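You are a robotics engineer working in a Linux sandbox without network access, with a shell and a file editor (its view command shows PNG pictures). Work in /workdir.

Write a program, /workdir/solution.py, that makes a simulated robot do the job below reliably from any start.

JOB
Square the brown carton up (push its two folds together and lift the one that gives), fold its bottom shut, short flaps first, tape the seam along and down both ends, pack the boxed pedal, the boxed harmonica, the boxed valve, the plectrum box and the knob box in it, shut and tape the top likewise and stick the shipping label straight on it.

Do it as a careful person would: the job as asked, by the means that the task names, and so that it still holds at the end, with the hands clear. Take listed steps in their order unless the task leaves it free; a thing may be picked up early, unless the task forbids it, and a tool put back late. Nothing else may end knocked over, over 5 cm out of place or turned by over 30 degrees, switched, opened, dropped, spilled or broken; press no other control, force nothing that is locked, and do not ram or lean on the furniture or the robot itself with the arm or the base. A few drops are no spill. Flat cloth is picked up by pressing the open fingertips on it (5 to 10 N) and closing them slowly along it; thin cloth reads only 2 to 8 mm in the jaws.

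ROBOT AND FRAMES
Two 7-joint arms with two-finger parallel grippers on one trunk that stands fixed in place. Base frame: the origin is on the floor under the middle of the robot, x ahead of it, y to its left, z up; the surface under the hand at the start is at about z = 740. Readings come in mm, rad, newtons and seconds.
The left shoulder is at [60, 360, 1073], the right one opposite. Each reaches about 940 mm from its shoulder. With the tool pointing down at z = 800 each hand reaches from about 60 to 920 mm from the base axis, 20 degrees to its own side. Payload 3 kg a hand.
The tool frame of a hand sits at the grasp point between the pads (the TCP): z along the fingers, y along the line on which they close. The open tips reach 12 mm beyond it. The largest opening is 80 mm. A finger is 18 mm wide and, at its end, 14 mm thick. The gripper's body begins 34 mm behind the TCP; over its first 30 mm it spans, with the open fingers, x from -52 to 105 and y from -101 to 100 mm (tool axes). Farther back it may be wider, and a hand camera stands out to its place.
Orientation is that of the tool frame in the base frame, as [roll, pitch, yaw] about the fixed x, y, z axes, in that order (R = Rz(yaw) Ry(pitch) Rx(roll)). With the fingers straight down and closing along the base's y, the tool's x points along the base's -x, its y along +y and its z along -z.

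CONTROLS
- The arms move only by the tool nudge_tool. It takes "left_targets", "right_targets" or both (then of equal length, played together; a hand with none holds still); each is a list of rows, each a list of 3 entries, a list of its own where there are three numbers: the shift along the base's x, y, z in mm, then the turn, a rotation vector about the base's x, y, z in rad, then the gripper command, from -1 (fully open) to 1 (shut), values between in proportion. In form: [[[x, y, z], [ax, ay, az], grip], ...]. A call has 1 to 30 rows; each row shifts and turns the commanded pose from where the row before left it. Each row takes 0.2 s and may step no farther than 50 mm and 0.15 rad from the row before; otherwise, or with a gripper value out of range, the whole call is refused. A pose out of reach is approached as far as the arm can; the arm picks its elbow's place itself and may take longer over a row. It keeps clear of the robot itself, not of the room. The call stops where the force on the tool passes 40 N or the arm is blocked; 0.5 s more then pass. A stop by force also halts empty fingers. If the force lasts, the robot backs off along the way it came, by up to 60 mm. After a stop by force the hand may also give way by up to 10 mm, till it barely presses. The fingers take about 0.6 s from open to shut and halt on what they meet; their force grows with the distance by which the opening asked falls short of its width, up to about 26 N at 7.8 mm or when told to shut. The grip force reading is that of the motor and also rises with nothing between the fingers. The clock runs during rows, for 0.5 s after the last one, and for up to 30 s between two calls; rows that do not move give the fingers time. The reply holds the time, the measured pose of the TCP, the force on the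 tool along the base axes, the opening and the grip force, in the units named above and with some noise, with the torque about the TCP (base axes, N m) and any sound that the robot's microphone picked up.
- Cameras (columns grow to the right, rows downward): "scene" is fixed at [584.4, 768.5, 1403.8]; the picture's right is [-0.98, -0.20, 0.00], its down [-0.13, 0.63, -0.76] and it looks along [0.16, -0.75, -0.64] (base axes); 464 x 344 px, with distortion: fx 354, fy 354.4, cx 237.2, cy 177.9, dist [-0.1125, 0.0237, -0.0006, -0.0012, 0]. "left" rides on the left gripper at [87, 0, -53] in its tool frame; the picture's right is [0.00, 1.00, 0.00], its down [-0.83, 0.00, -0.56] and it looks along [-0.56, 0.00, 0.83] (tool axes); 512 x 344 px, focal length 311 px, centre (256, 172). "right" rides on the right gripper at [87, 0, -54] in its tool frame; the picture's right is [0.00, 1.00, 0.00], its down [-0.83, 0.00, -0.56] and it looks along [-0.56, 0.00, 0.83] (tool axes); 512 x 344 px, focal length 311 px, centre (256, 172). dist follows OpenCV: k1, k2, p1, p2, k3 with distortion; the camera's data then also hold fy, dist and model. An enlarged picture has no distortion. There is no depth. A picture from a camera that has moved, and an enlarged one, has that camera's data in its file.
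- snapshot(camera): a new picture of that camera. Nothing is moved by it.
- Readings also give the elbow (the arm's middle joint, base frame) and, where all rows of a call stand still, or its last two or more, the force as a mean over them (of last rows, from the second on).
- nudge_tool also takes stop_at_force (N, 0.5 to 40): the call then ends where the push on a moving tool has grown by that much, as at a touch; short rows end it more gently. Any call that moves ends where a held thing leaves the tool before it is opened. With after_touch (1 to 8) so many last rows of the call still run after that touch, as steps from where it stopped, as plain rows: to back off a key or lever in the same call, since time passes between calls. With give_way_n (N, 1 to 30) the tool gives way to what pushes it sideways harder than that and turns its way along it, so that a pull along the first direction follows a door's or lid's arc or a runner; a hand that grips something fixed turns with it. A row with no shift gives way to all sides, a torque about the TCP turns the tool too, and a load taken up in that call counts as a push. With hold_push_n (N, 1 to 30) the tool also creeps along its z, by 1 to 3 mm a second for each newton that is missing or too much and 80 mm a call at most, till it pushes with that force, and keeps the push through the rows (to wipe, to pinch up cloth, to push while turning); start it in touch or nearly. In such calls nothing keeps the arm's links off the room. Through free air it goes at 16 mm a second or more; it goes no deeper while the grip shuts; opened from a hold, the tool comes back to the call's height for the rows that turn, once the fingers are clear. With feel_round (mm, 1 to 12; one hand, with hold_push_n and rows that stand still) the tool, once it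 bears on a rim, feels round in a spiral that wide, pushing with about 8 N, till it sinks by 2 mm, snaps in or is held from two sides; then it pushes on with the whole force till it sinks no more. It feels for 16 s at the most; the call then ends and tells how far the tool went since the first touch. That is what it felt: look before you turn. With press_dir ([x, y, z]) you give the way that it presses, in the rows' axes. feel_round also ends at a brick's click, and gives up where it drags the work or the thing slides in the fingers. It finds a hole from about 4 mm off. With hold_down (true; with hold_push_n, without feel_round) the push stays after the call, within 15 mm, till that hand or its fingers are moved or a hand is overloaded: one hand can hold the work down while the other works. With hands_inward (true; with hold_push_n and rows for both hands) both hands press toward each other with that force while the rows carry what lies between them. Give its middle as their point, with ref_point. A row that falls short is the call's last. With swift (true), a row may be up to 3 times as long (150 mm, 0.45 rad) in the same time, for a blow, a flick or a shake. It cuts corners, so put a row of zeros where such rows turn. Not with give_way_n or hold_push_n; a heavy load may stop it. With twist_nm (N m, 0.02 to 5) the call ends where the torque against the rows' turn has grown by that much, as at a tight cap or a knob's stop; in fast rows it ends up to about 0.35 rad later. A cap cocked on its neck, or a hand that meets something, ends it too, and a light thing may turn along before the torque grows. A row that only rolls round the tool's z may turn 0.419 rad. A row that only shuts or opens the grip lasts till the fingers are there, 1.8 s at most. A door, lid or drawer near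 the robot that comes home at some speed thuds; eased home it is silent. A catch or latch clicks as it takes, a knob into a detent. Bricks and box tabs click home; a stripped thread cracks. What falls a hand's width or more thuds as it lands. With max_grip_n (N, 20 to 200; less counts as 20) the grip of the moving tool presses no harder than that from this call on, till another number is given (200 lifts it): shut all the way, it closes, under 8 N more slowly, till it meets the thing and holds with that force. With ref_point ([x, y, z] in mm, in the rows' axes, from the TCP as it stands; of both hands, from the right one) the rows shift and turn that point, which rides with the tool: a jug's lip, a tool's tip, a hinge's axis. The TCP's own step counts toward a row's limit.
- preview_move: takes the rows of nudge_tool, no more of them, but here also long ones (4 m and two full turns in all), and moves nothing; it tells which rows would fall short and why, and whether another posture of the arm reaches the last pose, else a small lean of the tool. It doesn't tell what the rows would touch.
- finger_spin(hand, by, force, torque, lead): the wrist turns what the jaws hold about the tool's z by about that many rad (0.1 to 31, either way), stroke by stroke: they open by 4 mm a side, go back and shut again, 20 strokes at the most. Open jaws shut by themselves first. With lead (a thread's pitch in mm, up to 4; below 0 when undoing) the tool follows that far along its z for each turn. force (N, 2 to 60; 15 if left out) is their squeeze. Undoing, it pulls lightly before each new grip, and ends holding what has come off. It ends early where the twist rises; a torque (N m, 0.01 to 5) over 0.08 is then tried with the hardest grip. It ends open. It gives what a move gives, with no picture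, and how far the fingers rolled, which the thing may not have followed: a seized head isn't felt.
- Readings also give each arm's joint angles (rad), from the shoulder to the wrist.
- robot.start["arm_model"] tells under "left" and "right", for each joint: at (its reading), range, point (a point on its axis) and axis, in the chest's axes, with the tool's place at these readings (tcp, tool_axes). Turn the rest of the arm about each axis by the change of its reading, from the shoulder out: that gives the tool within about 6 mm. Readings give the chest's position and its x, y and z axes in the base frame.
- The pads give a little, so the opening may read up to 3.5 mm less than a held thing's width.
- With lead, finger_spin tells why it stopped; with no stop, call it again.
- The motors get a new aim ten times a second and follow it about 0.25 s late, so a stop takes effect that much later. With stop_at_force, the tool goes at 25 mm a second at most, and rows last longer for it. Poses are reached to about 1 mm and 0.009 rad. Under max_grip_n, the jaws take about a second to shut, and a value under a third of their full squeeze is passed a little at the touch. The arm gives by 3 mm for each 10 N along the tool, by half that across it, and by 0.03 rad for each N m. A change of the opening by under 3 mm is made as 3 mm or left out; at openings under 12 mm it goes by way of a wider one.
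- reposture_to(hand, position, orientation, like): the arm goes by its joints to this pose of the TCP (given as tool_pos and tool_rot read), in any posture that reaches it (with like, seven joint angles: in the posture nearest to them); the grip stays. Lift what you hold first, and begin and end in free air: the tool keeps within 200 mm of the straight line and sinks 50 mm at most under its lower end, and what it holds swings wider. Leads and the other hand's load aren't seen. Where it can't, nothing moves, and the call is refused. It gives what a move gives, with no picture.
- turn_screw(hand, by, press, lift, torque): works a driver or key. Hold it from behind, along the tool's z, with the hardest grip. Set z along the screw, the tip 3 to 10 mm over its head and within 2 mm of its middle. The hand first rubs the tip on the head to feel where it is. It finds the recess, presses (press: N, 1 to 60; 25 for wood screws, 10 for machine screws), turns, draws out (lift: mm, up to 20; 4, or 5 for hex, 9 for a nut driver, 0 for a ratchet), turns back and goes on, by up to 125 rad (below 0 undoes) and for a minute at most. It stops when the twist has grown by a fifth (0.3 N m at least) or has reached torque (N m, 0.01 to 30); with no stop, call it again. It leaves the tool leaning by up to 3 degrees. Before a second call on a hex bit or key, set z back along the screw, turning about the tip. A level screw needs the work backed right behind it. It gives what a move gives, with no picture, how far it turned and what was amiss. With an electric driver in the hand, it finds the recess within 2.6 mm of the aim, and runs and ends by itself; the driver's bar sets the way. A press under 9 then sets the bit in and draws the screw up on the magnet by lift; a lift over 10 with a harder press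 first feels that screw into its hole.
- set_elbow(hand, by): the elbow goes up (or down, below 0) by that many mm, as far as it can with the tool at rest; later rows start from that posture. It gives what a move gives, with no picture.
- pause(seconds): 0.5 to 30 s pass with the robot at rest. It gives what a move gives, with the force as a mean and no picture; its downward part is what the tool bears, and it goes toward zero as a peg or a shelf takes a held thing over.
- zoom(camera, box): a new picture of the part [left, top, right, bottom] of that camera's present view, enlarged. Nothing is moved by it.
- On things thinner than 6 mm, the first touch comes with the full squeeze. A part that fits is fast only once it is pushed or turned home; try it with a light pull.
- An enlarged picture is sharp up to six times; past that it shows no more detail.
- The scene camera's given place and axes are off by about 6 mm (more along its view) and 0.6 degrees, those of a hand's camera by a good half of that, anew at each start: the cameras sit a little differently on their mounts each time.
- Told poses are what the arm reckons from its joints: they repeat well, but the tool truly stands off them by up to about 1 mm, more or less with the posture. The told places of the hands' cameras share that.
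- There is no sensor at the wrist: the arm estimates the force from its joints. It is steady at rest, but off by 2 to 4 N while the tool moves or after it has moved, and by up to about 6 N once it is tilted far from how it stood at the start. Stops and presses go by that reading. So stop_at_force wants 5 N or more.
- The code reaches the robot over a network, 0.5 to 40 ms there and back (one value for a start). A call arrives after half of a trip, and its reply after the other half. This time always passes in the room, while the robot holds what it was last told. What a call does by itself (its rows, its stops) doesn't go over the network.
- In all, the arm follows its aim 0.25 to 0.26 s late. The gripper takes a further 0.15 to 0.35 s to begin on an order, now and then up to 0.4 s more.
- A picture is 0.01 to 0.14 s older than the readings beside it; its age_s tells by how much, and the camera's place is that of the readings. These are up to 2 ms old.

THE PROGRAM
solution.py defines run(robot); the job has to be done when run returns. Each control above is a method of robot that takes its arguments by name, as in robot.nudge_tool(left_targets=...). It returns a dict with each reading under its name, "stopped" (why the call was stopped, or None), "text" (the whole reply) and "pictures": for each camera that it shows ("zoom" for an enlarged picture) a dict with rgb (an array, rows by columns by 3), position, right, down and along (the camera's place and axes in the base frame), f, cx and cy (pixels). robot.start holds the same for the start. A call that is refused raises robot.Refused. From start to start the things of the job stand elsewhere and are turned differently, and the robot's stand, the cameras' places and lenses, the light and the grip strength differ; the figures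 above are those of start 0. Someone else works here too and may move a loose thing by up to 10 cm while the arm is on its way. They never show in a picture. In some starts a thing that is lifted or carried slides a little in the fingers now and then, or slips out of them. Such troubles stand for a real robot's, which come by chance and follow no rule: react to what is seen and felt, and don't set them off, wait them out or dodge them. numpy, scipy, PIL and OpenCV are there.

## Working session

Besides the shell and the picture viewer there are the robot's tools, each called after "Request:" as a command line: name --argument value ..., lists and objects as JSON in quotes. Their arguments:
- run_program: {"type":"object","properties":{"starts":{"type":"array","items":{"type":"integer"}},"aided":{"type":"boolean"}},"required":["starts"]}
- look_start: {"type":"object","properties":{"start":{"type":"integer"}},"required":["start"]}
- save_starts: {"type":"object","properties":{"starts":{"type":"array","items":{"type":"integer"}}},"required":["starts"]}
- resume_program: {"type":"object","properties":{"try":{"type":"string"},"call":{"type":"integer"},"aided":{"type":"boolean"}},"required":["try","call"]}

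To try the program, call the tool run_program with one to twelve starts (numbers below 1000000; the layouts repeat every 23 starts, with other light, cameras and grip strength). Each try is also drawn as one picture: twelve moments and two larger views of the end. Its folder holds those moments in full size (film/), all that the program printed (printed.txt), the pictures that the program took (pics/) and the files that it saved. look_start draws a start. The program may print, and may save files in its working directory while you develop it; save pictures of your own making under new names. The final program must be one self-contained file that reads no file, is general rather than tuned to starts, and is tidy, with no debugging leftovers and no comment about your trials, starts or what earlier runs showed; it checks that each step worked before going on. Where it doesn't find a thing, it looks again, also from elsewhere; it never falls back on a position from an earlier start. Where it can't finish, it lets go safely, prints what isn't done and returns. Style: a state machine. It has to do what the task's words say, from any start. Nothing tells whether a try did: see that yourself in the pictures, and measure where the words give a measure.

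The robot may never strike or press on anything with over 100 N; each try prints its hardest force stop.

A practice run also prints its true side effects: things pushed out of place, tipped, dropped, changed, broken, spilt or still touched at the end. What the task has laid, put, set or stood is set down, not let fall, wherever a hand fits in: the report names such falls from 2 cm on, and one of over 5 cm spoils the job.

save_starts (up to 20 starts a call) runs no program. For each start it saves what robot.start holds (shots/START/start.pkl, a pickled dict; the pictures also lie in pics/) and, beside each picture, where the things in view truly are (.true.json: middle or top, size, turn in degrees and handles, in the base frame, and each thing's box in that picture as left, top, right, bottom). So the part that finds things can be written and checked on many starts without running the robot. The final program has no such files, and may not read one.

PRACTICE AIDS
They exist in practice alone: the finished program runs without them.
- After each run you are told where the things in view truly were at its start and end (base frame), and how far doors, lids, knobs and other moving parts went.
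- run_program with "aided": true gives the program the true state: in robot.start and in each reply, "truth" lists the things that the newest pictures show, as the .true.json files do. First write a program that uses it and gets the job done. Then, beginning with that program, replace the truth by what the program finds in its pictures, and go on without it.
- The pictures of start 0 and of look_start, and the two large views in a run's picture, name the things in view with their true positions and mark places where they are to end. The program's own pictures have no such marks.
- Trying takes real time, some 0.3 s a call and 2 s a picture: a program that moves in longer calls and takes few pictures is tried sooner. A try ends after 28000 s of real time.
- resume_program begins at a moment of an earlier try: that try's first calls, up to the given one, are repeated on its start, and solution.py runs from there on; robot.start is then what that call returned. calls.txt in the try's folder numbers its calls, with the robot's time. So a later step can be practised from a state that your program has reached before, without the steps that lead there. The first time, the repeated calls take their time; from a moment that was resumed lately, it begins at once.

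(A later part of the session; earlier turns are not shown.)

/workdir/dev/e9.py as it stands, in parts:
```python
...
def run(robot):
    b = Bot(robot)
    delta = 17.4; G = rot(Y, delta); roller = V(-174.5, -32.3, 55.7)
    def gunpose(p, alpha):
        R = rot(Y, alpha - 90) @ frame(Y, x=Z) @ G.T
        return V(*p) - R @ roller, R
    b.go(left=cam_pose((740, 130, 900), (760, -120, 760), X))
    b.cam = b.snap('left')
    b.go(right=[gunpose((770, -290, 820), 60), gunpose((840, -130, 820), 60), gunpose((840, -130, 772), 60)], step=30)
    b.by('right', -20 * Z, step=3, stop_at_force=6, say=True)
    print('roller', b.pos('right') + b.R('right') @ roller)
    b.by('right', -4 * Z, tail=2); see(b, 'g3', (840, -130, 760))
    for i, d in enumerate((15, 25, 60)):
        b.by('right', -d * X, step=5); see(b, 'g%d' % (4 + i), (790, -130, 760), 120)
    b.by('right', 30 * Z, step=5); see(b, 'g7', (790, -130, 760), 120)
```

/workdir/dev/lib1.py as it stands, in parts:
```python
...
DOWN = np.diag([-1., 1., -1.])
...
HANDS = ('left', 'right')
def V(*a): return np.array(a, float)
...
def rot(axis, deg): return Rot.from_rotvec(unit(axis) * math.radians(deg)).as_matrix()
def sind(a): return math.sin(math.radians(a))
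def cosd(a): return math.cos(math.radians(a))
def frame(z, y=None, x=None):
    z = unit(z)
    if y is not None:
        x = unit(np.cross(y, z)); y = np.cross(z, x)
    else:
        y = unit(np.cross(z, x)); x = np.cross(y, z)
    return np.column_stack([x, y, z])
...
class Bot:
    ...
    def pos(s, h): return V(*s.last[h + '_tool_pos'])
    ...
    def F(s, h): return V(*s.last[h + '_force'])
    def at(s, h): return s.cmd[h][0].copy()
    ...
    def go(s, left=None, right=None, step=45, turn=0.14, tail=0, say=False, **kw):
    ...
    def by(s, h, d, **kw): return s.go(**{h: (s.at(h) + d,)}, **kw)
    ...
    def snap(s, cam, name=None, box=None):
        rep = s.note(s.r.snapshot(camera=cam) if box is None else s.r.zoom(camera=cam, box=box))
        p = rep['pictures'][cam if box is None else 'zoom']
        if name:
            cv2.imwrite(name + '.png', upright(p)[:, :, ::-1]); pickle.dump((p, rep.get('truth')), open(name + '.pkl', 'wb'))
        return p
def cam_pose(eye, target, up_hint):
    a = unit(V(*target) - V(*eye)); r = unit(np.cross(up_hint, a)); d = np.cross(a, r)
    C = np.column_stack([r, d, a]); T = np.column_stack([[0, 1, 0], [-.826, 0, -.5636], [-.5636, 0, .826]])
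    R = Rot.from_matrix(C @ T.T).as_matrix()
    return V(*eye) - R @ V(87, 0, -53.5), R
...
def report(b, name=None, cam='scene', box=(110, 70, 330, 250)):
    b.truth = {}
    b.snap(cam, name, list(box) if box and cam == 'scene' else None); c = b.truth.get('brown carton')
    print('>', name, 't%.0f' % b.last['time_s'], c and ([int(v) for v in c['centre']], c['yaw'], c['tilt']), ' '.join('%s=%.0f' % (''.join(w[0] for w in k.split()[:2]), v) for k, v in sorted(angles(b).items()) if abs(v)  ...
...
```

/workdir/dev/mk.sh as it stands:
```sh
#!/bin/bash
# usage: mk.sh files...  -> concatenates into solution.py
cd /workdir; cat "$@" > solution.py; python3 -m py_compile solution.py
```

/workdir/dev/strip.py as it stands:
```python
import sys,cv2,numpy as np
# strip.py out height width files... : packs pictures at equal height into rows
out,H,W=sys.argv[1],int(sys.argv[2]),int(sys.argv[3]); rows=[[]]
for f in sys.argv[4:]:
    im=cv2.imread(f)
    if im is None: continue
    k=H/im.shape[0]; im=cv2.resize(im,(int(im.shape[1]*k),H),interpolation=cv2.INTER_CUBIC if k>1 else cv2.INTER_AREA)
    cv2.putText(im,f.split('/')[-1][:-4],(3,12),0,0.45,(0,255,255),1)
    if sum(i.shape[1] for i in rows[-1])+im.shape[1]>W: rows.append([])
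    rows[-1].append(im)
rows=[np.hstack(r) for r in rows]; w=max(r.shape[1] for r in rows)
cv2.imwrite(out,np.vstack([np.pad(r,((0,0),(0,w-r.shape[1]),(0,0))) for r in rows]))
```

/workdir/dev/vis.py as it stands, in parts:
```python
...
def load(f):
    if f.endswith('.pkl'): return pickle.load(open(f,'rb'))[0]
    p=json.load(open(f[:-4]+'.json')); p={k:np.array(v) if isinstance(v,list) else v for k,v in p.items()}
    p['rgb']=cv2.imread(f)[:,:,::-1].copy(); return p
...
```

Request:
resume_program --try "runs/018_start0" --call 11 --aided true

```text
start 0: the program crashed; ended at 17 s after 1 calls; force stops 0; side effects: order gun is still touched; picture: runs/019_start0/film.png
truly, at the start (base frame, mm): brown carton middle [740.0, 44.0, 742.0], turned -88.0 degrees; boxed pedal middle [875.0, 295.0, 764.0], turned -90.0 degrees; brown carton inside top [695.0, 42.0, 818.0], turned -88.0 degrees; boxed harmonica middle [795.0, 295.0, 757.0], turned -90.0 degrees; boxed valve middle [725.0, 295.0, 759.0], turned -90.0 degrees; plectrum box middle [655.0, 337.0, 756.0], turned -90.0 degrees; knob box middle [655.0, 253.0, 758.0], turned -90.0 degrees; shipping label middle [774.0, -450.0, 815.0], turned -90.0 degrees; brown carton back bottom flap middle [657.0, -109.0, 751.0], turned to 0.0 degrees (shut 90.0, open 0.0); red tape gun middle [770.0, -290.0, 769.0], turned 0.0 degrees; brown carton back wall middle [745.0, -106.0, 751.0], turned to 178.0 degrees (shut 90.0, open 0.0); brown carton back top flap middle [834.0, -103.0, 751.0], turned to 0.0 degrees (shut 90.0, open 0.0); brown carton left bottom flap middle [654.0, 76.0, 748.0], turned to 0.0 degrees (shut 90.0, open 0.0); goods board middle [765.0, 295.0, 744.0], turned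 -90.0 degrees; brown carton front bottom flap middle [651.0, 40.0, 742.0], turned to 0.0 degrees (shut 90.0, open 0.0); label feeder middle [800.0, -450.0, 777.0], turned -90.0 degrees
truly, at the end (base frame, mm): brown carton middle [740.0, 44.0, 742.0], turned -88.0 degrees; boxed pedal middle [875.0, 295.0, 764.0], turned -90.0 degrees; brown carton inside top [695.0, 42.0, 818.0], turned -88.0 degrees; boxed harmonica middle [795.0, 295.0, 757.0], turned -90.0 degrees; boxed valve middle [725.0, 295.0, 759.0], turned -90.0 degrees; plectrum box middle [655.0, 337.0, 756.0], turned -90.0 degrees; knob box middle [655.0, 253.0, 758.0], turned -90.0 degrees; shipping label middle [774.0, -450.0, 815.0], turned -90.0 degrees; red tape gun middle [820.0, -290.0, 939.0], turned 94.0 degrees; brown carton left wall middle [739.0, 79.0, 748.0], turned to 2.0 degrees (shut 90.0, open 0.0); brown carton back wall middle [745.0, -106.0, 751.0], turned to 178.0 degrees (shut 90.0, open 0.0); brown carton front top flap middle [829.0, 47.0, 742.0], turned to 0.0 degrees (shut 90.0, open 0.0); brown carton left top flap middle [824.0, 82.0, 748.0], turned to 0.0 degrees (shut 90.0, open 0.0); brown carton front bottom flap middle [651.0, 40.0, 742.0], turned to 0.0 degrees (shut 90.0, open 0.0); brown carton back top flap middle [834.0, -103.0, 751.0], turned to 0.0 degrees (shut 90.0, open 0.0); brown carton left bottom flap middle [654.0, 76.0, 748.0], turned to 0.0 degrees (shut 90.0, open 0.0)
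truly, parts that move: brown carton back bottom flap turns from 90 (shut) to 0 (open) degrees: 0 at the start, 0 to 0 on the way, 0 at the end; brown carton back wall turns from 90 (shut) to 0 (open) degrees: 178 at the start, 178 to 178 on the way, 178 at the end; brown carton back top flap turns from 90 (shut) to 0 (open) degrees: 0 at the start, 0 to 0 on the way, 0 at the end; brown carton left bottom flap turns from 90 (shut) to 0 (open) degrees: 0 at the start, 0 to 0 on the way, 0 at the end; brown carton front bottom flap turns from 90 (shut) to 0 (open) degrees: 0 at the start, 0 to 0 on the way, 0 at the end; brown carton left wall turns from 90 (shut) to 0 (open) degrees: 2 at the start, 2 to 2 on the way, 2 at the end; brown carton front top flap turns from 90 (shut) to 0 (open) degrees: 0 at the start, 0 to 0 on the way, 0 at the end; brown carton left top flap turns from 90 (shut) to 0 (open) degrees: 0 at the start, 0 to 0 on the way, 0 at the end
t17 l p[753.  -6. 863.] e67 F[ 2. -1.  1.] o80.0 
Traceback (most recent call last):
  File "solution.py", line 109, in run
    b.go(left=cam_pose((740, 130, 900), (760, -120, 760), X))
    ~~~~^^^^^^^^^^^^^^^^^^^^^^^^^^^^^^^^^^^^^^^^^^^^^^^^^^^^^
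  File "solution.py", line 67, in go
    if s.strict and any(np.linalg.norm(s.pos(h) - s.at(h)) > 6 + 0.8 * np.linalg.norm(s.F(h)) for h in plan): raise RuntimeError([l for l in rep['text'].split('\n') if not l.startswith(('left_', 'right_', 'chest'))])
                                                                                                              ^^^^^^^^^^^^^^^^^^^^^^^^^^^^^^^^^^^^^^^^^^^^^^^^^^^^^^^^^^^^^^^^^^^^^^^^^^^^^^^^^^^^^^^^^^^^^^^^^^^^^^^^^^
RuntimeError: ['time_s: 17.1', 'left hand out of reach, approached as far as the arm can: row 3 (row 3: the arm is stretched; short by 26.0 mm and 0.052 rad)', "left joints allow a turn about the tool's z of: [3.491, -2.269]"]
```

```bash
cd /workdir && python3 -c "
import pickle,pprint
s=pickle.load(open('shots/0/start.pkl','rb'))
pprint.pprint(s['arm_model'],width=200,compact=True)
import glob
for i in range(0,23,3):
    s=pickle.load(open('shots/%d/start.pkl'%i,'rb')); print(i,s['left_tool_pos'],s['right_tool_pos'],s['chest position'],s['left_joint angles'])
"
```

```text
{'left': {'at': [0.0637, -0.27786, 0.08011, 2.58658, 0.02932, 0.83182, 0.12025],
          'axis': [[0.0, 0.0, -1.0], [0.0637, 0.998, 0.0], [0.2738, -0.0175, -0.9616], [0.1403, 0.9899, 0.0219], [-0.7341, 0.0891, 0.6732], [0.1208, 0.9927, 0.0003], [-0.0005, -0.0002, 1.0]],
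          'point': [[60.0, 360.0, 0.0], [60.0, 360.0, 0.0], [-26.5, 365.5, 303.9], [52.0, 353.9, 326.4], [388.7, 310.6, 128.9], [388.7, 310.6, 128.9], [476.1, 299.9, 22.0]],
          'range': [[-2.86234, 2.86234], [-1.72788, 1.72788], [-2.86234, 2.86234], [0.10472, 3.03687], [-2.86234, 2.86234], [-0.57596, 3.12414], [-3.64774, 2.07694]],
          'slides': [False, False, False, False, False, False, False],
          'tcp': [476.1, 300.0, -78.0],
          'tool_axes': [[-1.0, 0.0008, -0.0005], [0.0008, 1.0, 0.0002], [0.0005, 0.0002, -1.0]]},
 'right': {'at': [0.1768, 0.21712, 0.07906, 1.88181, -0.01955, 1.04214, 0.26494],
           'axis': [[0.0, 0.0, 1.0], [-0.1759, 0.9844, 0.0], [0.212, 0.0379, 0.9765], [-0.2512, 0.9678, 0.017], [0.8342, 0.2254, -0.5033], [-0.2608, 0.9654, 0.0001], [0.0012, 0.0004, -1.0]],
           'point': [[60.0, -360.0, 0.0], [60.0, -360.0, 0.0], [127.0, -348.0, 308.6], [204.9, -327.5, 290.9], [565.7, -231.7, 168.9], [565.7, -231.7, 168.9], [650.8, -208.7, 62.0]],
           'range': [[-2.86234, 2.86234], [-1.72788, 1.72788], [-2.86234, 2.86234], [0.10472, 3.03687], [-2.86234, 2.86234], [-0.57596, 3.12414], [-3.64774, 2.07694]],
           'slides': [False, False, False, False, False, False, False],
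           'tcp': [650.9, -208.6, -38.0],
           'tool_axes': [[-1.0, 0.0011, -0.0012], [0.0011, 1.0, 0.0004], [0.0012, 0.0004, -1.0]]}}
0 [476.2, 300.0, 995.1] [650.9, -208.6, 1035.0] [-0.0, 0.1, 1073.1] [0.065, -0.278, 0.08, 2.587, 0.03, 0.833, 0.12]
3 [493.1, 301.8, 1067.2] [478.4, -80.3, 983.4] [0.1, 0.0, 1072.9] [0.052, -0.328, 0.075, 2.433, 0.03, 1.037, 0.11]
6 [529.3, 280.5, 984.6] [511.5, -113.0, 1010.5] [-0.0, 0.0, 1073.1] [0.086, -0.094, 0.082, 2.423, 0.01, 0.813, 0.159]
9 [403.6, 380.3, 1083.5] [517.8, -80.3, 1009.5] [0.0, 0.2, 1073.0] [-0.021, -0.658, -0.035, 2.653, -0.023, 1.147, -0.04]
12 [490.2, 235.7, 1027.9] [631.8, -275.6, 1005.9] [0.1, -0.1, 1072.9] [0.138, -0.25, 0.141, 2.461, 0.044, 0.925, 0.248]
15 [500.8, 336.9, 1050.8] [405.9, -61.1, 1062.6] [-0.0, -0.1, 1073.1] [0.028, -0.295, 0.023, 2.447, 0.007, 0.99, 0.045]
18 [544.0, 408.8, 1054.6] [557.7, -194.1, 1021.4] [0.1, 0.2, 1072.9] [-0.124, -0.162, 0.023, 2.299, 0.005, 1.007, -0.103]
21 [518.7, 219.0, 984.3] [532.7, -234.4, 1043.3] [-0.1, -0.0, 1073.1] [0.169, -0.084, 0.129, 2.41, 0.016, 0.815, 0.286]
```

```bash
cd /workdir && cat > dev/kin.py <<'EOF'
import pickle, numpy as np
from scipy.spatial.transform import Rotation as Rot
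_M = pickle.load(open('/workdir/shots/0/start.pkl', 'rb'))['arm_model']
CH = np.array([0, 0, 1073.])
def _rod(a, t):
    K = np.array([[0, -a[2], a[1]], [a[2], 0, -a[0]], [-a[1], a[0], 0]]); return np.eye(3) + np.sin(t) * K + (1 - np.cos(t)) * K @ K
def fk(h, q):
    m = _M[h]; R = np.eye(3); t = np.zeros(3); ax = []; pt = []
    for i in range(7):
        a = np.array(m['axis'][i]); a /= np.linalg.norm(a); p = np.array(m['point'][i])
        ax.append(R @ a); pt.append(R @ p + t + CH)
        r = _rod(a, q[i] - m['at'][i]); t = R @ (p - r @ p) + t; R = R @ r
    return R @ m['tcp'] + t + CH, R @ np.array(m['tool_axes']).T, np.array(ax), np.array(pt)
def q0(h): return np.array(_M[h]['at'])
def ik(h, p, R, q=None, it=40):
    q = q0(h) if q is None else np.array(q, float); lo, hi = np.array(_M[h]['range']).T
    for _ in range(it):
        p1, R1, ax, pt = fk(h, q)
        e = np.r_[(p - p1) / 300, Rot.from_matrix(R @ R1.T).as_rotvec()]
        if np.linalg.norm(e) < 1e-3: break
        J = np.vstack([np.cross(ax, p1 - pt).T / 300, ax.T]); w = np.ones(7)
        for _ in range(3):
            Jw = J * w; dq = w * (Jw.T @ np.linalg.solve(Jw @ Jw.T + 1e-3 * np.eye(6), e))
            bad = ((q + dq < lo) & (q <= lo + 1e-6)) | ((q + dq > hi) & (q >= hi - 1e-6))
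            if not bad.any(): break
            w[bad] = 0
        q = np.clip(q + dq * min(1, .3 / np.abs(dq).max()), lo, hi)
    p1, R1, ax, pt = fk(h, q)
    return q, np.linalg.norm(p - p1), np.degrees(np.linalg.norm(Rot.from_matrix(R @ R1.T).as_rotvec()))
def path(h, poses, q=None, say=True):
    q = q0(h) if q is None else q; ok = True
    for n, (p, R) in enumerate(poses):
        p0, R0 = fk(h, q)[:2]; rv = Rot.from_matrix(R @ R0.T).as_rotvec(); k = int(max(1, np.linalg.norm(p - p0) / 60, np.linalg.norm(rv) / .2)); worst = 0
        for i in range(1, k + 1):
            q, e, a = ik(h, p0 + (p - p0) * i / k, Rot.from_rotvec(rv * i / k).as_matrix() @ R0, q); worst = max(worst, e, a)
        pt = fk(h, q)[3]; ok &= worst < 1.5
        if say: print(h[0], n, np.round(p), 'err %.0f/%.0f worst %.0f' % (e, a, worst), 'SW %.0f' % np.linalg.norm(pt[4] - pt[0]), 'q', ' '.join('%.1f' % v for v in q), 'W', pt[4].round())
    return q, ok
EOF
cat > /tmp/t.py <<'EOF'
exec(open('/workdir/dev/lib1.py').read()); import sys; sys.path.insert(0,'/workdir/dev'); import kin
G = rot(Y, 17.4); roller = V(-174.5, -32.3, 55.7)
def gunpose(p, alpha):
    R = rot(Y, alpha - 90) @ frame(Y, x=Z) @ G.T
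    return V(*p) - R @ roller, R
kin.path('right',[(V(728,-307,770),rot(Y,-17)@DOWN),(V(728,-307,1070),rot(Y,-17)@DOWN),gunpose((770,-290,890),90),gunpose((770,-290,800),90),gunpose((840,-130,772),60),gunpose((840,-130,772),90),gunpose((740,-130,772),135)])
kin.path('left',[cam_pose((630,-20,900),(750,-290,800),X),cam_pose((740, 130, 900), (760, -120, 760), X),cam_pose((680, 130, 900), (780, -120, 760), X)])
EOF
python3 /tmp/t.py
```

```text
r 0 [ 728. -307.  770.] err 0/0 worst 0 SW 542 q 0.1 0.8 -0.0 1.9 -0.1 0.2 0.2 W [ 584. -322.  943.]
r 1 [ 728. -307. 1070.] err 0/0 worst 0 SW 552 q 0.0 0.2 0.0 1.9 -0.1 0.8 0.1 W [ 584. -317. 1242.]
r 2 [ 802. -291. 1073.] err 0/0 worst 0 SW 678 q -0.3 0.8 0.2 1.2 1.1 1.5 1.2 W [ 721. -479. 1167.]
r 3 [ 802. -291.  983.] err 0/0 worst 0 SW 675 q -0.3 0.9 0.2 1.2 1.1 1.5 1.1 W [ 725. -476. 1086.]
r 4 [ 776. -131.  947.] err 0/0 worst 0 SW 622 q -0.2 0.8 0.3 1.5 1.3 1.1 0.4 W [ 679. -304. 1052.]
r 5 [ 872. -131.  955.] err 11/1 worst 11 SW 716 q -0.2 1.4 0.8 0.7 0.5 1.2 1.4 W [ 774. -321. 1034.]
r 6 [ 892. -131.  879.] err 81/5 worst 81 SW 716 q -0.3 1.6 1.2 0.7 0.1 1.4 2.1 W [ 765. -347.  951.]
l 0 [704. -86. 876.] err 0/0 worst 0 SW 667 q 0.2 1.0 0.3 1.2 1.2 1.1 -0.5 W [671. 104. 991.]
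l 1 [788.  51. 856.] err 54/3 worst 54 SW 716 q 0.0 1.6 0.9 0.3 0.1 1.8 -0.1 W [761. 256. 971.]
l 2 [750.  65. 864.] err 22/3 worst 22 SW 708 q 0.1 1.7 0.8 0.1 0.2 1.6 -0.1 W [753. 255. 974.]
```

```bash
cd /workdir && sed -i 's/cam_pose((740, 130, 900), (760, -120, 760), X)/cam_pose((670, 110, 880), (740, -120, 760), X)/; s/(840, -130/(800, -130/g; s/(790, -130, 760)/(750, -130, 760)/g' dev/e9.py && dev/mk.sh dev/lib1.py dev/e9.py && cat > /tmp/t.py <<'EOF'
exec(open('/workdir/dev/lib1.py').read()); import sys; sys.path.insert(0,'/workdir/dev'); import kin
kin.path('left',[cam_pose((630,-20,900),(750,-290,800),X),cam_pose((670, 110, 880), (740, -120, 760), X)])
EOF
python3 /tmp/t.py
```

```text
l 0 [704. -86. 876.] err 0/0 worst 0 SW 667 q 0.2 1.0 0.3 1.2 1.2 1.1 -0.5 W [671. 104. 991.]
l 1 [735.  40. 843.] err 0/0 worst 0 SW 688 q 0.1 1.1 0.2 1.1 0.9 1.4 -0.4 W [726. 220. 978.]
```

Request:
resume_program --try "runs/018_start0" --call 11 --aided true

```text
start 0: the program ran to its end; ended at 31 s after 14 calls; force stops 0; side effects: order gun is still touched; picture: runs/020_start0/film.png
truly, at the start (base frame, mm): brown carton middle [740.0, 44.0, 742.0], turned -88.0 degrees; boxed pedal middle [875.0, 295.0, 764.0], turned -90.0 degrees; brown carton inside top [695.0, 42.0, 818.0], turned -88.0 degrees; boxed harmonica middle [795.0, 295.0, 757.0], turned -90.0 degrees; boxed valve middle [725.0, 295.0, 759.0], turned -90.0 degrees; plectrum box middle [655.0, 337.0, 756.0], turned -90.0 degrees; knob box middle [655.0, 253.0, 758.0], turned -90.0 degrees; shipping label middle [774.0, -450.0, 815.0], turned -90.0 degrees; brown carton back bottom flap middle [657.0, -109.0, 751.0], turned to 0.0 degrees (shut 90.0, open 0.0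); red tape gun middle [770.0, -290.0, 769.0], turned 0.0 degrees; brown carton back wall middle [745.0, -106.0, 751.0], turned to 178.0 degrees (shut 90.0, open 0.0); brown carton back top flap middle [834.0, -103.0, 751.0], turned to 0.0 degrees (shut 90.0, open 0.0); brown carton left bottom flap middle [654.0, 76.0, 748.0], turned to 0.0 degrees (shut 90.0, open 0.0); goods board middle [765.0, 295.0, 744.0], turned -90.0 degrees; brown carton front bottom flap middle [651.0, 40.0, 742.0], turned to 0.0 degrees (shut 90.0, open 0.0); label feeder middle [800.0, -450.0, 777.0], turned -90.0 degrees
truly, at the end (base frame, mm): brown carton middle [740.0, 44.0, 742.0], turned -88.0 degrees; boxed pedal middle [875.0, 295.0, 764.0], turned -90.0 degrees; brown carton inside top [695.0, 42.0, 818.0], turned -88.0 degrees; boxed harmonica middle [795.0, 295.0, 757.0], turned -90.0 degrees; boxed valve middle [725.0, 295.0, 759.0], turned -90.0 degrees; plectrum box middle [655.0, 337.0, 756.0], turned -90.0 degrees; knob box middle [655.0, 253.0, 758.0], turned -90.0 degrees; shipping label middle [774.0, -450.0, 815.0], turned -90.0 degrees; red tape gun middle [672.0, -129.0, 936.0], turned 2.0 degrees; brown carton left wall middle [739.0, 79.0, 748.0], turned to 2.0 degrees (shut 90.0, open 0.0); brown carton left bottom flap middle [654.0, 76.0, 748.0], turned to 0.0 degrees (shut 90.0, open 0.0); brown carton front bottom flap middle [651.0, 40.0, 742.0], turned to -0.0 degrees (shut 90.0, open 0.0); brown carton left top flap middle [824.0, 82.0, 748.0], turned to 0.0 degrees (shut 90.0, open 0.0); brown carton front top flap middle [829.0, 47.0, 742.0], turned to -0.0 degrees (shut 90.0, open 0.0); brown carton back wall middle [745.0, -106.0, 751.0], turned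 to 178.0 degrees (shut 90.0, open 0.0); brown carton back bottom flap middle [657.0, -109.0, 751.0], turned to 0.0 degrees (shut 90.0, open 0.0)
truly, parts that move: brown carton back bottom flap turns from 90 (shut) to 0 (open) degrees: 0 at the start, 0 to 0 on the way, 0 at the end; brown carton back wall turns from 90 (shut) to 0 (open) degrees: 178 at the start, 178 to 178 on the way, 178 at the end; brown carton back top flap turns from 90 (shut) to 0 (open) degrees: 0 at the start, 0 to 0 on the way, 0 at the end; brown carton left bottom flap turns from 90 (shut) to 0 (open) degrees: 0 at the start, 0 to 0 on the way, 0 at the end; brown carton front bottom flap turns from 90 (shut) to 0 (open) degrees: 0 at the start, 0 to 0 on the way, -0 at the end; brown carton left wall turns from 90 (shut) to 0 (open) degrees: 2 at the start, 2 to 2 on the way, 2 at the end; brown carton front top flap turns from 90 (shut) to 0 (open) degrees: 0 at the start, 0 to 0 on the way, -0 at the end; brown carton left top flap turns from 90 (shut) to 0 (open) degrees: 0 at the start, 0 to 0 on the way, 0 at the end
t22 r p[ 737. -131.  939.] e0 F[-2. -1. -6.] o21.8 stopped in row 5 (right hand): the force on the tool changed by as much as was asked; the 
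roller [ 800.8 -129.2  764.3]
g3 F [-2.5 -0.5  2.3] T [-0.06, -0.3, -0.01] [-40.4  17.   14.3] [] [746.0, -106.0, 749.0]
g4 F [-1.2 -1.2 -1.1] T [0.49, -0.46, 0.08] [-40.4  17.   14.4] [] [746.0, -106.0, 749.0]
g5 F [ 1.5 -0.7  1.3] T [0.1, -0.43, 0.33] [-40.   16.9  14.8] [] [746.0, -106.0, 749.0]
g6 F [2.3 0.5 2.1] T [0.2, -0.38, 0.3] [-40.1  17.3  13.9] [] [746.0, -106.0, 749.0]
g7 F [-3.1 -1.  -8.4] T [0.33, 0.15, -0.08] [-39.9  16.7  13.7] [] [745.0, -106.0, 751.0]
```

```bash
cd /workdir && python3 dev/strip.py /tmp/a.png 420 1500 runs/020_start0/g{3,4,5,6,7}.png
```

```text
(no output)
```

View /tmp/a.png

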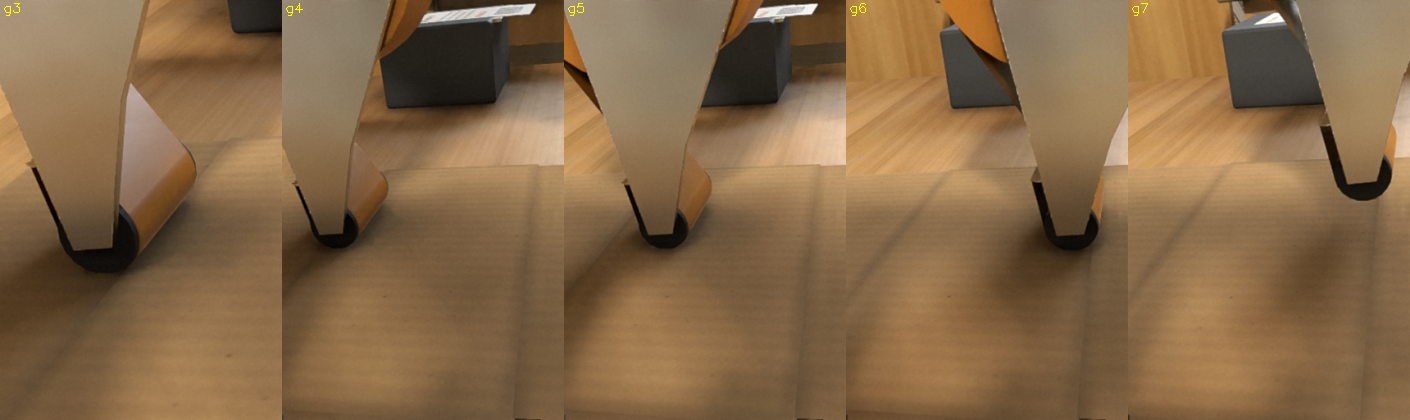

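```bash
cd /workdir && cat > dev/e9.py <<'EOF'
def see(b, name, target, half=70):
    p = b.cam; d = V(*target) - p['position']; u = p['cx'] + p['f'] * (d @ p['right']) / (d @ p['along']); v = p['cy'] + p['f'] * (d @ p['down']) / (d @ p['along'])
    u = np.clip(u, half, 512 - half); v = np.clip(v, half * .67, 344 - half * .67)
    b.truth = {}; b.snap('left', name, [int(u - half), int(v - half * .67), int(u + half), int(v + half * .67)])
    g = b.truth.get('red tape gun'); R = b.R('right')
    c = g and (R.T @ (V(*g['centre']) - b.pos('right')))
    print(name, 'F', b.F('right'), 'T', b.last['right_wrist_torque'], c, [n for n in b.truth if 'tape' in n and 'gun' not in n], b.truth.get('brown carton back wall', {}).get('centre'))
    return c
def run(robot):
    b = Bot(robot); b.strict = False
    delta = 17.4; G = rot(Y, delta); roller = V(-174.5, -32.3, 55.7)
    def gunpose(p, alpha):
        R = rot(Y, alpha - 90) @ frame(Y, x=Z) @ G.T
        return V(*p) - R @ roller, R
    b.go(left=[cam_pose((650, 200, 930), (720, 0, 760), X), cam_pose((640, 300, 930), (720, 79, 760), X)])
    b.cam = b.snap('left')
    b.go(right=[gunpose((770, -290, 820), 60), gunpose((750, 79, 820), 60)])
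    for n, (x, al, dz) in enumerate(((750, 70, 9), (750, 30, 5))):
        b.go(right=gunpose((x, 79, 772), al), step=30)
        b.by('right', -20 * Z, step=3, stop_at_force=6)
        b.by('right', -dz * Z, tail=10); see(b, 'a%d' % n, (x, 79, 760))
        b.by('right', -50 * X, step=3); see(b, 'b%d' % n, (x - 20, 79, 760))
        b.by('right', 30 * Z, step=5); see(b, 'c%d' % n, (x - 20, 79, 760))
    b.go(right=[gunpose((680, -130, 800), 60), gunpose((660, -130, 800), 100)], left=[cam_pose((650, 200, 930), (720, 0, 760), X), cam_pose((620, 110, 880), (680, -120, 760), X)])
    b.cam = b.snap('left')
    for n, (x, al, dz) in enumerate(((660, 120, 5), (660, 137, 5)), 2):
        b.go(right=gunpose((x, -130, 776), al), step=30)
        b.by('right', -20 * Z, step=3, stop_at_force=6)
        b.by('right', -dz * Z, tail=10); see(b, 'a%d' % n, (x, -130, 760))
        b.by('right', -25 * X, step=3); see(b, 'b%d' % n, (x - 10, -130, 760))
        b.by('right', 30 * Z, step=5); see(b, 'c%d' % n, (x - 10, -130, 760))
EOF
dev/mk.sh dev/lib1.py dev/e9.py
```

```text
(no output)
```

Request:
resume_program --try "runs/018_start0" --call 11 --aided true

```text
start 0: the program ran to its end; ended at 66 s after 37 calls; force stops 0; side effects: order gun is still touched; picture: runs/021_start0/film.png
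truly, at the start (base frame, mm): brown carton middle [740.0, 44.0, 742.0], turned -88.0 degrees; boxed pedal middle [875.0, 295.0, 764.0], turned -90.0 degrees; brown carton inside top [695.0, 42.0, 818.0], turned -88.0 degrees; boxed harmonica middle [795.0, 295.0, 757.0], turned -90.0 degrees; boxed valve middle [725.0, 295.0, 759.0], turned -90.0 degrees; plectrum box middle [655.0, 337.0, 756.0], turned -90.0 degrees; knob box middle [655.0, 253.0, 758.0], turned -90.0 degrees; shipping label middle [774.0, -450.0, 815.0], turned -90.0 degrees; brown carton back bottom flap middle [657.0, -109.0, 751.0], turned to 0.0 degrees (shut 90.0, open 0.0); red tape gun middle [770.0, -290.0, 769.0], turned 0.0 degrees; brown carton back wall middle [745.0, -106.0, 751.0], turned to 178.0 degrees (shut 90.0, open 0.0); brown carton back top flap middle [834.0, -103.0, 751.0], turned to 0.0 degrees (shut 90.0, open 0.0); brown carton left bottom flap middle [654.0, 76.0, 748.0], turned to 0.0 degrees (shut 90.0, open 0.0); goods board middle [765.0, 295.0, 744.0], turned -90.0 degrees; brown carton front bottom flap middle [651.0, 40.0, 742.0], turned to 0.0 degrees (shut 90.0, open 0.0); label feeder middle [800.0, -450.0, 777.0], turned -90.0 degrees
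truly, at the end (base frame, mm): brown carton middle [740.0, 44.0, 742.0], turned -88.0 degrees; boxed pedal middle [875.0, 295.0, 764.0], turned -90.0 degrees; brown carton inside top [695.0, 42.0, 818.0], turned -88.0 degrees; boxed harmonica middle [795.0, 295.0, 757.0], turned -90.0 degrees; boxed valve middle [725.0, 295.0, 759.0], turned -90.0 degrees; plectrum box middle [655.0, 337.0, 756.0], turned -90.0 degrees; knob box middle [655.0, 253.0, 758.0], turned -90.0 degrees; shipping label middle [774.0, -450.0, 815.0], turned -90.0 degrees; red tape gun middle [765.0, -130.0, 862.0], turned 179.0 degrees; brown carton front bottom flap middle [651.0, 40.0, 742.0], turned to 0.1 degrees (shut 90.0, open 0.0); brown carton left bottom flap middle [654.0, 76.0, 748.0], turned to 0.0 degrees (shut 90.0, open 0.0); brown carton left wall middle [739.0, 79.0, 748.0], turned to 2.0 degrees (shut 90.0, open 0.0); brown carton back wall middle [745.0, -106.0, 751.0], turned to 178.0 degrees (shut 90.0, open 0.0); brown carton back top flap middle [834.0, -103.0, 751.0], turned to 0.0 degrees (shut 90.0, open 0.0); brown carton back bottom flap middle [657.0, -109.0, 751.0], turned to 0.4 degrees (shut 90.0, open 0.0); brown carton left top flap middle [824.0, 82.0, 748.0], turned to 0.0 degrees (shut 90.0, open 0.0)
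truly, parts that move: brown carton back bottom flap turns from 90 (shut) to 0 (open) degrees: 0 at the start, 0 to 0.4 on the way, 0.4 at the end; brown carton back wall turns from 90 (shut) to 0 (open) degrees: 178 at the start, 178 to 178 on the way, 178 at the end; brown carton back top flap turns from 90 (shut) to 0 (open) degrees: 0 at the start, 0 to 0 on the way, 0 at the end; brown carton left bottom flap turns from 90 (shut) to 0 (open) degrees: 0 at the start, 0 to 0 on the way, 0 at the end; brown carton front bottom flap turns from 90 (shut) to 0 (open) degrees: 0 at the start, 0 to 0.1 on the way, 0.1 at the end; brown carton left wall turns from 90 (shut) to 0 (open) degrees: 2 at the start, 2 to 2 on the way, 2 at the end; brown carton front top flap turns from 90 (shut) to 0 (open) degrees: 0 at the start, 0 to 0 on the way, 0 at the end; brown carton left top flap turns from 90 (shut) to 0 (open) degrees: 0 at the start, 0 to 0 on the way, 0 at the end
a0 F [-4.2 -1.1  9.6] T [-0.03, -0.11, 0.06] [-40.6  16.9  15. ] [] [746.0, -106.0, 751.0]
b0 F [ 1.1 -0.5  6.6] T [0.28, -0.61, 0.19] [-40.2  17.4  14.3] [] None
c0 F [-2.3 -1.5 -9.2] T [0.08, 0.29, -0.18] [-40.8  16.6  13.9] [] None
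a1 F [-3.4 -0.3  0.8] T [-0.15, -0.81, 0.08] [-39.1  17.7  14.1] [] None
b1 F [-0.8  0.7 -3.4] T [0.49, -0.91, 0.14] [-38.8  17.7  13.3] [] None
c1 F [-3.5 -3.  -8.2] T [0.04, 0.14, -0.23] [-40.   16.3  14.5] [] None
a2 F [-0.9 -0.2  0.4] T [0.02, 0.78, 0.18] [-40.9  16.6  14.4] [] [745.0, -106.0, 749.0]
b2 F [-1.7  0.1  0.3] T [0.25, 0.91, -0.05] [-40.6  16.4  15. ] [] [745.0, -106.0, 750.0]
c2 F [-2.8 -0.7 -7.2] T [-0.06, -0.03, -0.13] [-41.6  16.7  14.9] [] [745.0, -106.0, 751.0]
t58 r p[ 807. -131.  882.] e10 F[-2. -1. -6.] o21.8 
a3 F [-5.  -1.   2.1] T [-0.01, 0.19, -0.23] [-40.8  17.4  15.2] [] [746.0, -106.0, 749.0]
b3 F [ 1.5 -1.4  3.1] T [0.35, -0.05, 0.11] [-41.3  17.3  14.8] [] [745.0, -106.0, 749.0]
c3 F [-2.4 -0.1 -5.6] T [0.03, -0.07, -0.07] [-40.2  17.8  14.3] [] [745.0, -106.0, 751.0]
```

```bash
cd /workdir && python3 dev/strip.py /tmp/a.png 340 1400 runs/021_start0/{a,b,c}0.png runs/021_start0/{a,b,c}1.png runs/021_start0/{a,b,c}2.png runs/021_start0/{a,b,c}3.png
```

```text
(no output)
```

View /tmp/a.png

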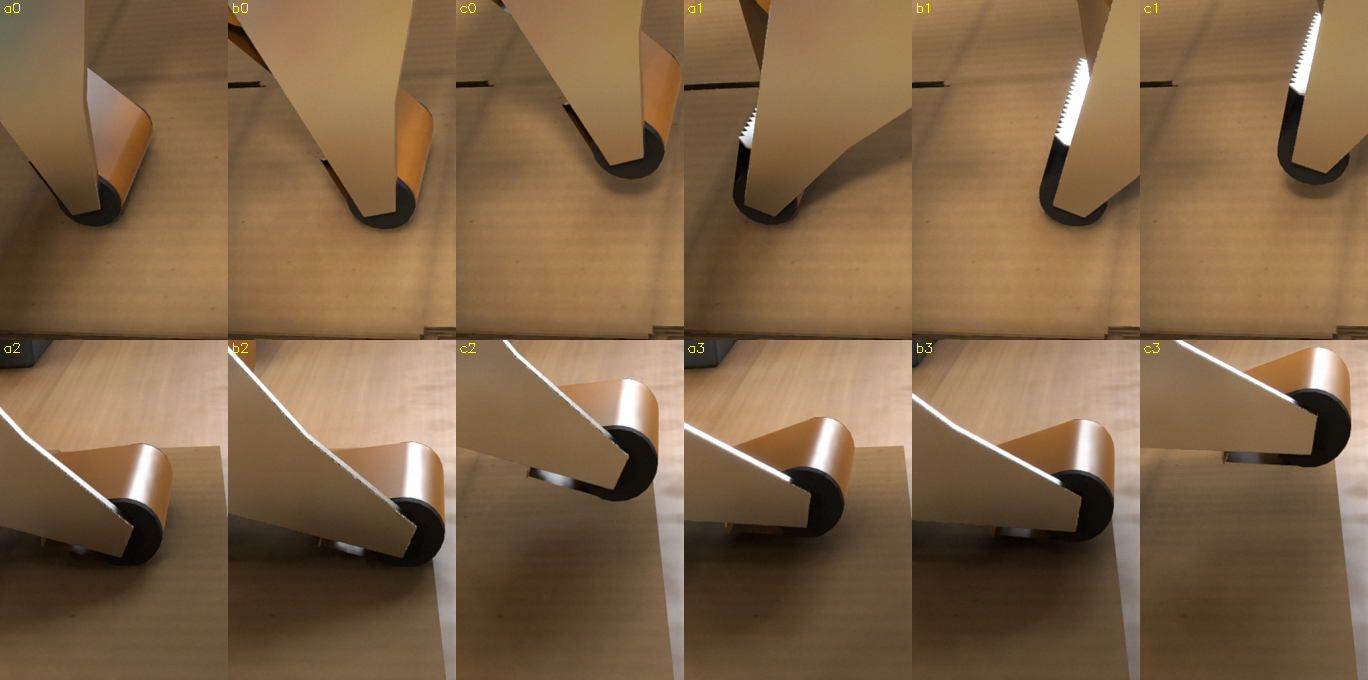

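```bash
cd /workdir
cat > dev/e10.py <<'EOF'
def run(robot):
    b = Bot(robot)
    b.by('left', 10 * Z); b.go(left=[(b.at('left') - 80 * X + 30 * Z,), (V(520, 250, 1000), frame(V(.4, -.4, -1), x=-X))], right=(V(560, -200, 1000), DOWN))
    b.truth = {}
    for c in ('scene', 'left', 'right'): b.snap(c, c)
    for n, t in b.truth.items():
        if 'carton' in n: print(n, {k: v for k, v in t.items() if k not in ('name', 'box', 'moves', 'shut_open')})
    o = V(743, 72, 740); Q = rot(Z, 7); A, B = Q @ Y, Q @ X
    def hands(c, T, half, gap, phi=28, u0=50):
        out = {}
        for h, s in (('left', 1), ('right', -1)):
            u = V(sind(u0), 0, -cosd(u0)); d = -s * Y * cosd(phi) + u * sind(phi)
            out[h] = (c + T @ (s * Y * (half + 14.8 + gap)), T @ frame(d, x=-u), 50)
        return out
    c = o + 100 * Z
    b.go(**{h: (w[0] + 130 * Z, w[1], w[2]) for h, w in hands(c, Q, 110, 20).items()})
    b.go(**hands(c, Q, 110, 15), step=25, say=True)
    b.go(**hands(c, Q, 110, -3.5), step=4, tail=2, say=True); report(b, 'grip')
    b.go(**hands(c + 30 * Z, Q, 110, -3.5), step=10, say=True); report(b, 'lift')
    c1 = V(705, -40, 740 + 125.5 + 4)
    seq = [hands(c + (c1 - c) * k + (30 + 50 * sind(180 * k)) * Z, rot(Z, 7 * (1 - k)) @ rot(Y, 90 * k), 110, -3.5) for k in np.linspace(0, 1, 13)[1:]]
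    b.go(**{h: [w[h] for w in seq] for h in HANDS}, step=20, say=True); report(b, 'turned')
    b.go(**hands(c1 - 4 * Z, rot(Y, 90), 110, -3.5), step=6, say=True)
    b.go(**hands(c1 - 4 * Z, rot(Y, 90), 110, 25), step=6, say=True); report(b, 'down')
    for n, t in b.truth.items():
        if 'carton' in n: print(n, {k: v for k, v in t.items() if k not in ('name', 'box', 'moves', 'shut_open')})
EOF
cat > /tmp/t.py <<'EOF'
exec(open('/workdir/dev/lib1.py').read()); import sys; sys.path.insert(0,'/workdir/dev'); import kin
def hands(c, T, half, gap, phi=28, u0=50):
        out = {}
        for h, s in (('left', 1), ('right', -1)):
            u = V(sind(u0), 0, -cosd(u0)); d = -s * Y * cosd(phi) + u * sind(phi)
            out[h] = (c + T @ (s * Y * (half + 14.8 + gap)), T @ frame(d, x=-u))
        return out
for h in HANDS:
    kin.path(h,[hands(V(743,72,970),rot(Z,7),110,20)[h],hands(V(743,72,840),rot(Z,7),110,0)[h],hands(V(720,10,920),rot(Y,45),110,0)[h],hands(V(705,-40,865),rot(Y,90),110,0)[h]])
EOF
python3 /tmp/t.py
```

```text
l 0 [725. 216. 970.] err 0/0 worst 0 SW 527 q 0.0 0.4 0.0 2.0 1.8 1.0 -0.2 W [ 586.  342. 1094.]
l 1 [728. 196. 840.] err 0/0 worst 0 SW 553 q 0.0 0.7 0.0 1.9 1.9 1.0 -0.4 W [603. 326. 974.]
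l 2 [720. 135. 920.] err 0/0 worst 0 SW 588 q 0.1 0.6 0.0 1.7 1.3 1.1 0.8 W [ 644.  289. 1065.]
l 3 [705.  85. 865.] err 0/0 worst 0 SW 650 q 0.1 0.9 0.0 1.4 1.2 1.5 1.6 W [699. 268. 995.]
r 0 [761. -72. 970.] err 0/0 worst 0 SW 601 q -0.1 0.7 0.4 1.6 1.4 0.8 -0.0 W [ 646. -228. 1084.]
r 1 [758. -52. 840.] err 0/0 worst 0 SW 624 q -0.1 1.0 0.4 1.5 1.5 0.8 -0.2 W [ 655. -208.  965.]
r 2 [ 720. -115.  920.] err 0/0 worst 0 SW 589 q -0.1 0.7 0.3 1.7 1.2 1.0 0.8 W [ 642. -270. 1063.]
r 3 [ 705. -165.  865.] err 0/0 worst 0 SW 644 q -0.1 0.9 0.2 1.4 1.0 1.5 1.6 W [ 700. -348.  996.]
```

```bash
cd /workdir && dev/mk.sh dev/lib1.py dev/e10.py
```

```text
(no output)
```

Request:
resume_program --try "runs/011_start0" --call 44 --aided true

```text
start 0: the program crashed; ended at 114 s after 2 calls; force stops 1, the hardest at 40 N; side effects: none; picture: runs/022_start0/film.png
truly, at the start (base frame, mm): brown carton middle [740.0, 44.0, 742.0], turned -88.0 degrees; boxed pedal middle [875.0, 295.0, 764.0], turned -90.0 degrees; brown carton inside top [695.0, 42.0, 818.0], turned -88.0 degrees; boxed harmonica middle [795.0, 295.0, 757.0], turned -90.0 degrees; boxed valve middle [725.0, 295.0, 759.0], turned -90.0 degrees; plectrum box middle [655.0, 337.0, 756.0], turned -90.0 degrees; knob box middle [655.0, 253.0, 758.0], turned -90.0 degrees; shipping label middle [774.0, -450.0, 815.0], turned -90.0 degrees; brown carton back bottom flap middle [657.0, -109.0, 751.0], turned to 0.0 degrees (shut 90.0, open 0.0); red tape gun middle [770.0, -290.0, 769.0], turned 0.0 degrees; brown carton back wall middle [745.0, -106.0, 751.0], turned to 178.0 degrees (shut 90.0, open 0.0); brown carton back top flap middle [834.0, -103.0, 751.0], turned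 to 0.0 degrees (shut 90.0, open 0.0); brown carton left bottom flap middle [654.0, 76.0, 748.0], turned to 0.0 degrees (shut 90.0, open 0.0); goods board middle [765.0, 295.0, 744.0], turned -90.0 degrees; brown carton front bottom flap middle [651.0, 40.0, 742.0], turned to 0.0 degrees (shut 90.0, open 0.0); label feeder middle [800.0, -450.0, 777.0], turned -90.0 degrees
truly, at the end (base frame, mm): brown carton middle [743.0, 72.0, 742.0], turned -83.0 degrees; boxed pedal middle [875.0, 295.0, 764.0], turned -90.0 degrees; boxed harmonica middle [795.0, 295.0, 757.0], turned -90.0 degrees; boxed valve middle [725.0, 295.0, 759.0], turned -90.0 degrees; plectrum box middle [655.0, 337.0, 756.0], turned -90.0 degrees; knob box middle [655.0, 253.0, 758.0], turned -90.0 degrees; shipping label middle [774.0, -450.0, 815.0], turned -90.0 degrees; brown carton left bottom flap middle [646.0, 171.0, 819.0], turned to -0.0 degrees (shut 90.0, open 0.0); brown carton back bottom flap middle [655.0, 57.0, 895.0], turned to 0.0 degrees (shut 90.0, open 0.0); brown carton left wall middle [730.0, 181.0, 819.0], turned to 88.0 degrees (shut 90.0, open 0.0); brown carton right bottom flap middle [672.0, -51.0, 818.0], turned to -0.0 degrees (shut 90.0, open 0.0); brown carton back wall middle [744.0, 67.0, 895.0], turned to 92.0 degrees (shut 90.0, open 0.0); brown carton front bottom flap middle [655.0, 62.0, 742.0], turned to -0.0 degrees (shut 90.0, open 0.0); brown carton right wall middle [757.0, -41.0, 819.0], turned to 88.0 degrees (shut 90.0, open 0.0); brown carton left top flap middle [814.0, 191.0, 819.0], turned to -0.0 degrees (shut 90.0, open 0.0); goods board middle [765.0, 295.0, 744.0], turned -90.0 degrees
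truly, parts that move: brown carton back bottom flap turns from 90 (shut) to 0 (open) degrees: 0 at the start, 0 to 0 on the way, 0 at the end; brown carton back wall turns from 90 (shut) to 0 (open) degrees: 178 at the start, 45 to 178 on the way, 92 at the end; brown carton back top flap turns from 90 (shut) to 0 (open) degrees: 0 at the start, 0 to 0 on the way, 0 at the end; brown carton left bottom flap turns from 90 (shut) to 0 (open) degrees: 0 at the start, 0 to 0 on the way, -0 at the end; brown carton front bottom flap turns from 90 (shut) to 0 (open) degrees: 0 at the start, -0.1 to 0 on the way, -0 at the end; brown carton right bottom flap turns from 90 (shut) to 0 (open) degrees: -0 at the start, -0 to -0 on the way, -0 at the end; brown carton right wall turns from 90 (shut) to 0 (open) degrees: 56.6 at the start, 56.6 to 135 on the way, 88 at the end; brown carton left wall turns from 90 (shut) to 0 (open) degrees: 56.6 at the start, 56.6 to 88 on the way, 88 at the end
t114 l p[522. 211. 966.] e52 F[ 0. -1. -1.] o0.0 r p[ 560. -201. 1000.] e1 F[-3. -1. -1.] o0.0 
Traceback (most recent call last):
  File "solution.py", line 97, in run
    b.by('left', 10 * Z); b.go(left=[(b.at('left') - 80 * X + 30 * Z,), (V(520, 250, 1000), frame(V(.4, -.4, -1), x=-X))], right=(V(560, -200, 1000), DOWN))
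                          ~~~~^^^^^^^^^^^^^^^^^^^^^^^^^^^^^^^^^^^^^^^^^^^^^^^^^^^^^^^^^^^^^^^^^^^^^^^^^^^^^^^^^^^^^^^^^^^^^^^^^^^^^^^^^^^^^^^^^^^^^^^^^^^^^^
  File "solution.py", line 67, in go
    if s.strict and any(np.linalg.norm(s.pos(h) - s.at(h)) > 6 + 0.8 * np.linalg.norm(s.F(h)) for h in plan): raise RuntimeError([l for l in rep['text'].split('\n') if not l.startswith(('left_', 'right_', 'chest'))])
                                                                                                              ^^^^^^^^^^^^^^^^^^^^^^^^^^^^^^^^^^^^^^^^^^^^^^^^^^^^^^^^^^^^^^^^^^^^^^^^^^^^^^^^^^^^^^^^^^^^^^^^^^^^^^^^^^
RuntimeError: ['time_s: 113.8', 'left hand out of reach, approached as far as the arm can: row 19 (row 19: joint 6, 7 at its end (1 is at the shoulder); short by 11.0 mm and 0.035 rad)', "left joints allow a turn about the tool's z of: [6.109, 0.0]", "right joints allow a turn about the tool's z of: [1.745, -3.84]", 'stops so far: 1, the hardest at 40 N']
```

```bash
cd /workdir && python3 dev/strip.py /tmp/a.png 380 1400 runs/022_start0/{grip,lift,turned,down}.png
```

```text
[ WARN:0@0.017] global loadsave.cpp:275 findDecoder imread_('runs/022_start0/grip.png'): can't open/read file: check file path/integrity
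[ WARN:0@0.017] global loadsave.cpp:275 findDecoder imread_('runs/022_start0/lift.png'): can't open/read file: check file path/integrity
[ WARN:0@0.017] global loadsave.cpp:275 findDecoder imread_('runs/022_start0/turned.png'): can't open/read file: check file path/integrity
[ WARN:0@0.017] global loadsave.cpp:275 findDecoder imread_('runs/022_start0/down.png'): can't open/read file: check file path/integrity
Traceback (most recent call last):
  File "/workdir/dev/strip.py", line 11, in <module>
    rows=[np.hstack(r) for r in rows]; w=max(r.shape[1] for r in rows)
          ~~~~~~~~~^^^
ValueError: need at least one array to concatenate
```

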